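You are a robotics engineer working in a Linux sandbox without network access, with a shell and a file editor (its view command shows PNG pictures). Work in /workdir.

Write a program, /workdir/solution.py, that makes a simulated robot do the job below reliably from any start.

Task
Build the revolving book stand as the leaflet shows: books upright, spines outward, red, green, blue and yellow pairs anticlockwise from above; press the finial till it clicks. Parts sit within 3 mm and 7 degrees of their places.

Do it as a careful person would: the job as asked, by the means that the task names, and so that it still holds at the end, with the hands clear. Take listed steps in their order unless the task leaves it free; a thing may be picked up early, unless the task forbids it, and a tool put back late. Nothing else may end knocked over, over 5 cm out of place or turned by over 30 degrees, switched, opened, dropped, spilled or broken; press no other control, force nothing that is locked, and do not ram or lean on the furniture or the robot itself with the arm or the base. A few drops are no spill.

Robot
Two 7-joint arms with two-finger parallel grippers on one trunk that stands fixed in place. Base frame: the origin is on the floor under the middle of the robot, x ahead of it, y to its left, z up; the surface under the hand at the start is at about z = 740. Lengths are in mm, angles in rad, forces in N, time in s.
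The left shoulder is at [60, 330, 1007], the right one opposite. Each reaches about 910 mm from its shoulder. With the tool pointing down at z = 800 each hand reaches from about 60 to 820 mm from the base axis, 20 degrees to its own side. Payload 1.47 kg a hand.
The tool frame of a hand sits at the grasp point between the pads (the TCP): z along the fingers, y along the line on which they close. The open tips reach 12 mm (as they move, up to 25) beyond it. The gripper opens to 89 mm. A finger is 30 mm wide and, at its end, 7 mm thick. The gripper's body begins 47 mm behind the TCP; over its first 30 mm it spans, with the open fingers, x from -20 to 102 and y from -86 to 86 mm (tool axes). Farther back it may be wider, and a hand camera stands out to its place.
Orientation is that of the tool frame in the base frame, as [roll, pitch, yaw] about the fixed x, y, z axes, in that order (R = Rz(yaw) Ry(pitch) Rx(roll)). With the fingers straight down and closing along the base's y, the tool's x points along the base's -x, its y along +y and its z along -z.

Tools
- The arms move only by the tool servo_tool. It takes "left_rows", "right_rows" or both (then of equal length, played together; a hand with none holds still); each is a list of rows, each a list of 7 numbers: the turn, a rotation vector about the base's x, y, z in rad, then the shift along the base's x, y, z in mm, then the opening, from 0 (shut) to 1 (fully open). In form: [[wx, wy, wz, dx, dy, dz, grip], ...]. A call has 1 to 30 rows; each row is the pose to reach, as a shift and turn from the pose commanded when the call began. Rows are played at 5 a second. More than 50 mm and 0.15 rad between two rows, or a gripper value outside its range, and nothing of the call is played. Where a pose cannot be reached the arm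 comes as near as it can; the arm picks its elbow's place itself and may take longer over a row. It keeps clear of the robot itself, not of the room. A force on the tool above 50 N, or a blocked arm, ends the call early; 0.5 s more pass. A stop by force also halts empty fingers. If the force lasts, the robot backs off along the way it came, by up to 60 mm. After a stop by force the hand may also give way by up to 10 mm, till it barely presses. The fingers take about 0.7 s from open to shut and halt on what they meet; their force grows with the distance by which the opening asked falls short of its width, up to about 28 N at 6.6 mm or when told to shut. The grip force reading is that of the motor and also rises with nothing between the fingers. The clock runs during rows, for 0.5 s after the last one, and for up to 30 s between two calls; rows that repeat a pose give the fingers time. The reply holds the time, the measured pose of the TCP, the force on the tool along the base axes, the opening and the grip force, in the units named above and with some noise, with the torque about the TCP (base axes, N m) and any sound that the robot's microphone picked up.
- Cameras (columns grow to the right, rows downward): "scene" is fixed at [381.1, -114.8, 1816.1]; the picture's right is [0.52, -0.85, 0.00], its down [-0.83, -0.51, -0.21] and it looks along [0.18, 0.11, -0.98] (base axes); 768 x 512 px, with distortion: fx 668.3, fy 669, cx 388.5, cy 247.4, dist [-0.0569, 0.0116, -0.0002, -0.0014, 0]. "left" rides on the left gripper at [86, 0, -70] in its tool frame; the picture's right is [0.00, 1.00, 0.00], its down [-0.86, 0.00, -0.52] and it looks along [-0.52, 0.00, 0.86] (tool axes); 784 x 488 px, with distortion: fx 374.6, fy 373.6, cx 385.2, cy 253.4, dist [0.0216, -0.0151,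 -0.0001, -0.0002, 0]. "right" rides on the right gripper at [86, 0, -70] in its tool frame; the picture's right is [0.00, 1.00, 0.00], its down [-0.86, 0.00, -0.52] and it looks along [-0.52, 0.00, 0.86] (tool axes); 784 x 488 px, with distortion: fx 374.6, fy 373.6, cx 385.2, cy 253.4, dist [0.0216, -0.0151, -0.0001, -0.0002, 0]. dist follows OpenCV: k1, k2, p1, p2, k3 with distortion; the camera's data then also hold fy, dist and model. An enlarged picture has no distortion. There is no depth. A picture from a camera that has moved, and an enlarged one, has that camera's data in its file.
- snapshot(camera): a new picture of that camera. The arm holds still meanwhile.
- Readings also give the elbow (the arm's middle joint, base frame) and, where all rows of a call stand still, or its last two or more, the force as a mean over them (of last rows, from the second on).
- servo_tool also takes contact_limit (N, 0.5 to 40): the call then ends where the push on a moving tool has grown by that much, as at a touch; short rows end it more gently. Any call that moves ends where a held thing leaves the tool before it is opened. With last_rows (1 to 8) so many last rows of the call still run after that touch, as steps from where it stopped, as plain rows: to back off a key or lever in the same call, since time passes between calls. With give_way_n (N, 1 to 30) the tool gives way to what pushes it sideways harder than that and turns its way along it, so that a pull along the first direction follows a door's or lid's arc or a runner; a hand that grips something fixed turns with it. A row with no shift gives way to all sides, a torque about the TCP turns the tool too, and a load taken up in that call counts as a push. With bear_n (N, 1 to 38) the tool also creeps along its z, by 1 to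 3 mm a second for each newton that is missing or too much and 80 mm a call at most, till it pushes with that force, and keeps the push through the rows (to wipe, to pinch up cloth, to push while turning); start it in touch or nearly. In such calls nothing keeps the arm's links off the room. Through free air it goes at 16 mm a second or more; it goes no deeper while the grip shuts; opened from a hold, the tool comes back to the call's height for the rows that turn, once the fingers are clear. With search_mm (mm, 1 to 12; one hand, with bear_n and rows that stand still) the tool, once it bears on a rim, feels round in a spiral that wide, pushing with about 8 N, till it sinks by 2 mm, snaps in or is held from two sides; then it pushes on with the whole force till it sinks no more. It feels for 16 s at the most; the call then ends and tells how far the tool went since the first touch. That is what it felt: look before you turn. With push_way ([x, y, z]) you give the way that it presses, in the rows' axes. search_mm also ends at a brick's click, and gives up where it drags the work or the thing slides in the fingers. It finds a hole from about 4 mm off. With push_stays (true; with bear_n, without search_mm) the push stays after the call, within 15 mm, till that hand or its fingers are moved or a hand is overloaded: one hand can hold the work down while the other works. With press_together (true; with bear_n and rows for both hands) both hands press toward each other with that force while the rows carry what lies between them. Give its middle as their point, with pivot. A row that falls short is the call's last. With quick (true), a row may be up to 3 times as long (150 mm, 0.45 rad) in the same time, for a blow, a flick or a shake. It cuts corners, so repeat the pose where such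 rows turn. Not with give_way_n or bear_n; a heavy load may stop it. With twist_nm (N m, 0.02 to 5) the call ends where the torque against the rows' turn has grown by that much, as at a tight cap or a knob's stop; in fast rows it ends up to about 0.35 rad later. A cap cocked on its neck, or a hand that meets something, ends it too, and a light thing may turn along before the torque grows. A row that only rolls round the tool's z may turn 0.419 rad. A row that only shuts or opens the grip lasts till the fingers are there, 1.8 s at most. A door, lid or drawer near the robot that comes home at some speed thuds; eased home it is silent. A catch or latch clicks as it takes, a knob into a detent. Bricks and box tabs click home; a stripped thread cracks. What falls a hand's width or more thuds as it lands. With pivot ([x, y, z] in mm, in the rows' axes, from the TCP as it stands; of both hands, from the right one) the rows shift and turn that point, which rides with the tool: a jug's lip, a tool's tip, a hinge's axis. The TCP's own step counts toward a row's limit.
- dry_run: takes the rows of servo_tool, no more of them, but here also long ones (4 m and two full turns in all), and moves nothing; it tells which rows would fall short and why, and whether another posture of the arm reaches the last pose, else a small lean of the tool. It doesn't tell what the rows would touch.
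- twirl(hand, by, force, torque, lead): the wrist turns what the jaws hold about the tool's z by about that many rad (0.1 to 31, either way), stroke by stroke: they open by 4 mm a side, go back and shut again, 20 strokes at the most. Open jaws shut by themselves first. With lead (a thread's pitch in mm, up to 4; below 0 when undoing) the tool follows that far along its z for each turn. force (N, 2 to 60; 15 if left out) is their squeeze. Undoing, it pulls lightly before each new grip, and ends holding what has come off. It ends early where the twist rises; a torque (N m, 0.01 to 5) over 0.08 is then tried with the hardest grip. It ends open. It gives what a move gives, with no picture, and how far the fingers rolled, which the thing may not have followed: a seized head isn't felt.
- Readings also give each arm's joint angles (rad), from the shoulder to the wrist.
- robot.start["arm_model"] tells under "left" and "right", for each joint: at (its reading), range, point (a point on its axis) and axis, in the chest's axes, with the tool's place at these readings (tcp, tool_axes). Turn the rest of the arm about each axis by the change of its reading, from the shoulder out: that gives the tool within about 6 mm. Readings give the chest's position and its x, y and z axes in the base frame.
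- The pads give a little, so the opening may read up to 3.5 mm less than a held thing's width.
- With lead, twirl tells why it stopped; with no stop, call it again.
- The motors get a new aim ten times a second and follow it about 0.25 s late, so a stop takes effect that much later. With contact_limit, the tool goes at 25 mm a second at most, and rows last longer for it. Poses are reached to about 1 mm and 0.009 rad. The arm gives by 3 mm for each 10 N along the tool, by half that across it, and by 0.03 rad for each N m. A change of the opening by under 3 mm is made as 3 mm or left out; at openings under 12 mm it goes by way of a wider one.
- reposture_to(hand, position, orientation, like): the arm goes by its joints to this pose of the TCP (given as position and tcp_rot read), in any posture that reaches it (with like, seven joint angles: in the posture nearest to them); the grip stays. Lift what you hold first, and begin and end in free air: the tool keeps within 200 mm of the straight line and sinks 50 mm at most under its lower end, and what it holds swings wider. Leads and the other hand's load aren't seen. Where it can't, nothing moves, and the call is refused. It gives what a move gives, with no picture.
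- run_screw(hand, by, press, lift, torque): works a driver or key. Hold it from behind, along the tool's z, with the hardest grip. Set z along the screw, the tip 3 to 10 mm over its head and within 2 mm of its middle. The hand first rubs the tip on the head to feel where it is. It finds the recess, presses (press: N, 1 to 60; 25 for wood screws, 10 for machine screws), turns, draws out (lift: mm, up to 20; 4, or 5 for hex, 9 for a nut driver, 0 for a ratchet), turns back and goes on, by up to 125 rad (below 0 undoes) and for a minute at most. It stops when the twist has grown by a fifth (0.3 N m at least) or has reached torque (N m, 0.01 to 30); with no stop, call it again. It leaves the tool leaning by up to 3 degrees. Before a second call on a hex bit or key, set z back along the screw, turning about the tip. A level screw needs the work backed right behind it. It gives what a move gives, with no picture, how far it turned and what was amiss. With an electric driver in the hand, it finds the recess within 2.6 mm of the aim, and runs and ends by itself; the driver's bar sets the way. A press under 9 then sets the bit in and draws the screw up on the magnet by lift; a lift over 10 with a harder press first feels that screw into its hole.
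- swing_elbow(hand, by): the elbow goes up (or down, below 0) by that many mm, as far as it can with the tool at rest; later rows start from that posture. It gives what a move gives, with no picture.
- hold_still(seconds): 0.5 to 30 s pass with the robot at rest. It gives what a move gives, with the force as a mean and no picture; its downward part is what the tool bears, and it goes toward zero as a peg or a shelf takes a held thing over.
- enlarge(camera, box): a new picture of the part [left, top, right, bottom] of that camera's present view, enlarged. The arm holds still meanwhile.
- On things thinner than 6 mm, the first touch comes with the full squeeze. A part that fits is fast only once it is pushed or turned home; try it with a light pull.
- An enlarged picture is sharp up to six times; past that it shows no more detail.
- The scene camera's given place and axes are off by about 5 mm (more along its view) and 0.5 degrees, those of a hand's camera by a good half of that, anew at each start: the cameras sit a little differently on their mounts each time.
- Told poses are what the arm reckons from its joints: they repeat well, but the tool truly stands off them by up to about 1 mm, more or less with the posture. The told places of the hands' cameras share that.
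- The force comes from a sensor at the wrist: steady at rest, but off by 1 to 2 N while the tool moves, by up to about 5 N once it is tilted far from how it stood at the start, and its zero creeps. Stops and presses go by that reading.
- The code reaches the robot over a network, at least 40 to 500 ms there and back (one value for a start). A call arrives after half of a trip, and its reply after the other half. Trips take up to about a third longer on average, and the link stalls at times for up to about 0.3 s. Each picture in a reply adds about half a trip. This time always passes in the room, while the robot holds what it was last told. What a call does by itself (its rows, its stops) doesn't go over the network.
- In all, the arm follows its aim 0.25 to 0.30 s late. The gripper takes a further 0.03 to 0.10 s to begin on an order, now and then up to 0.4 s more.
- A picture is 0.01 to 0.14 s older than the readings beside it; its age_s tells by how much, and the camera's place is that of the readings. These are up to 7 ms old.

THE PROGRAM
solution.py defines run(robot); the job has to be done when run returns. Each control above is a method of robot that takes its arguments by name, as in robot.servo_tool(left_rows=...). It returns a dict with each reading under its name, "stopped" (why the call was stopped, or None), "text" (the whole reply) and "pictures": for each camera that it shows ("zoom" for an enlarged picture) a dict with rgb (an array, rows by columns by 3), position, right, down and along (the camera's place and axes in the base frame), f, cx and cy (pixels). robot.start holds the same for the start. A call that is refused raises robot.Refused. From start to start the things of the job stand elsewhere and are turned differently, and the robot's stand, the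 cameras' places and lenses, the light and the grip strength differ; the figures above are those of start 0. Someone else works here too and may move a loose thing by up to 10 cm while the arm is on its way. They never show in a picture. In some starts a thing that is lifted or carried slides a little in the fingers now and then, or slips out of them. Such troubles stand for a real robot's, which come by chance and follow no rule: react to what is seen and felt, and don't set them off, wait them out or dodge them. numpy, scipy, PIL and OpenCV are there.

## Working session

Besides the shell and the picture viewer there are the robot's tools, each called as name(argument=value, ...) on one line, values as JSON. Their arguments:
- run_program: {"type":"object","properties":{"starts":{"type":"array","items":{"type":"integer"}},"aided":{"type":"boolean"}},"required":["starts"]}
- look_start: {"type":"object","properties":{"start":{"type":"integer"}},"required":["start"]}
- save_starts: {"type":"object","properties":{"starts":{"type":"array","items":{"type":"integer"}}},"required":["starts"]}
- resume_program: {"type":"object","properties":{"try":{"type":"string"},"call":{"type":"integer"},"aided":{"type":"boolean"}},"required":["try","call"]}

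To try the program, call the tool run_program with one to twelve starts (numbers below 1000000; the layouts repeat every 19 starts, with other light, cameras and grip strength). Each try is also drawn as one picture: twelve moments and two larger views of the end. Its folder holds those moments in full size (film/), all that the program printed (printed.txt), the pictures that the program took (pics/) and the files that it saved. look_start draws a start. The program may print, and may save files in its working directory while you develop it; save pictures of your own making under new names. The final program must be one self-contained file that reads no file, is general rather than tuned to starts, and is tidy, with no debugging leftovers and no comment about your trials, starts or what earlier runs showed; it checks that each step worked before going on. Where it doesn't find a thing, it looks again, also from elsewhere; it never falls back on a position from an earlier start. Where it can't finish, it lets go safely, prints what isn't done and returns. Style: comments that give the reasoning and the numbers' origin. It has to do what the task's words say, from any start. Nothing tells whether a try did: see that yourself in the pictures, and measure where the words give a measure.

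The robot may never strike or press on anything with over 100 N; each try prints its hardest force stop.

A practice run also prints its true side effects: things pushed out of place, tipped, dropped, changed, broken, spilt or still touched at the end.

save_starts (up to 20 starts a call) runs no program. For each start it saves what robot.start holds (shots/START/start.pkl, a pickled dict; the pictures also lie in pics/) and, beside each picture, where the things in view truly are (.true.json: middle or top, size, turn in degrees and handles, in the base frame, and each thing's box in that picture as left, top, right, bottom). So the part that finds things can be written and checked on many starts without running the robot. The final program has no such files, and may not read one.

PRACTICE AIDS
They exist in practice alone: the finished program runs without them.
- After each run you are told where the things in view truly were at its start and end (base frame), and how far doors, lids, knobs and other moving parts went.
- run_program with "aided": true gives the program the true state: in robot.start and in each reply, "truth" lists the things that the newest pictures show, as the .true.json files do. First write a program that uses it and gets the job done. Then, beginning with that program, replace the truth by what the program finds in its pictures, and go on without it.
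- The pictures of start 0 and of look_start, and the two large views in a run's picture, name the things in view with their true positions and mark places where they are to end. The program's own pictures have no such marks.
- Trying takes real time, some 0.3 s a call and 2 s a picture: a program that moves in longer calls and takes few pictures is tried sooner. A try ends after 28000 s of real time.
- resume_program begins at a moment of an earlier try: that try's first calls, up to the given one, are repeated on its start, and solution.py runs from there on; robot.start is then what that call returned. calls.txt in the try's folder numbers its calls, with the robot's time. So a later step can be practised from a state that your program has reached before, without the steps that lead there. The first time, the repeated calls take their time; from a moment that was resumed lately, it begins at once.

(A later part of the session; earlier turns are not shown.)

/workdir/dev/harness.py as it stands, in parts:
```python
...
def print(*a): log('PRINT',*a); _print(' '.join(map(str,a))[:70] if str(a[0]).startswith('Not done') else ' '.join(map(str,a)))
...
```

View /workdir/dev/a.png

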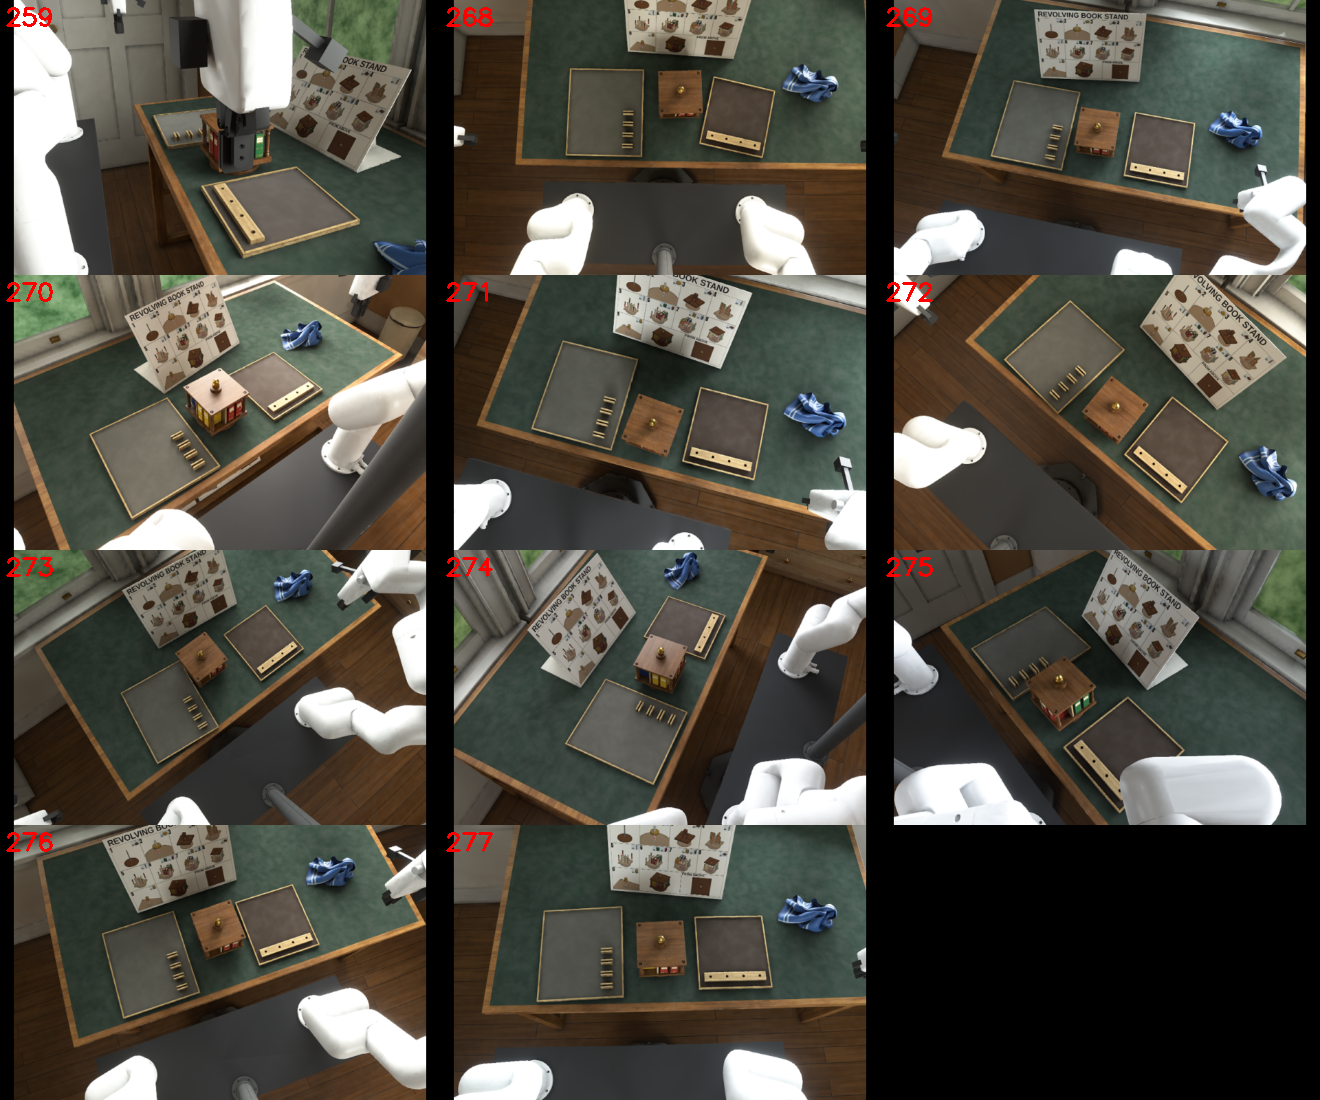

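```bash
cd /workdir && md5sum solution.py && python3 -c "import solution; print(solution.run)" && grep -nE "open\(|pickle|truth|_Spy|\blog\(" solution.py; grep -E "^(import|from) " solution.py; awk 'length>120' solution.py | wc -l; tail -4 solution.py
```

```text
43938bf72e578b1c2faaf53c8d5a104c  solution.py
<function run at 0x7efcad9b4c20>
470:            return np.log(self.smooth.min(2) + 10)
800:        rough = cv2.GaussianBlur(np.hypot(*np.gradient(np.log(view.smooth.sum(2) + 30))), (0, 0), 3)
import itertools
from collections import Counter
from contextlib import suppress
from functools import partial
import cv2
import numpy as np
from scipy import ndimage
from scipy.spatial import cKDTree
from scipy.spatial.transform import Rotation
0

def run(robot):
    job = Job(robot)
    job.work(job.steps())
```

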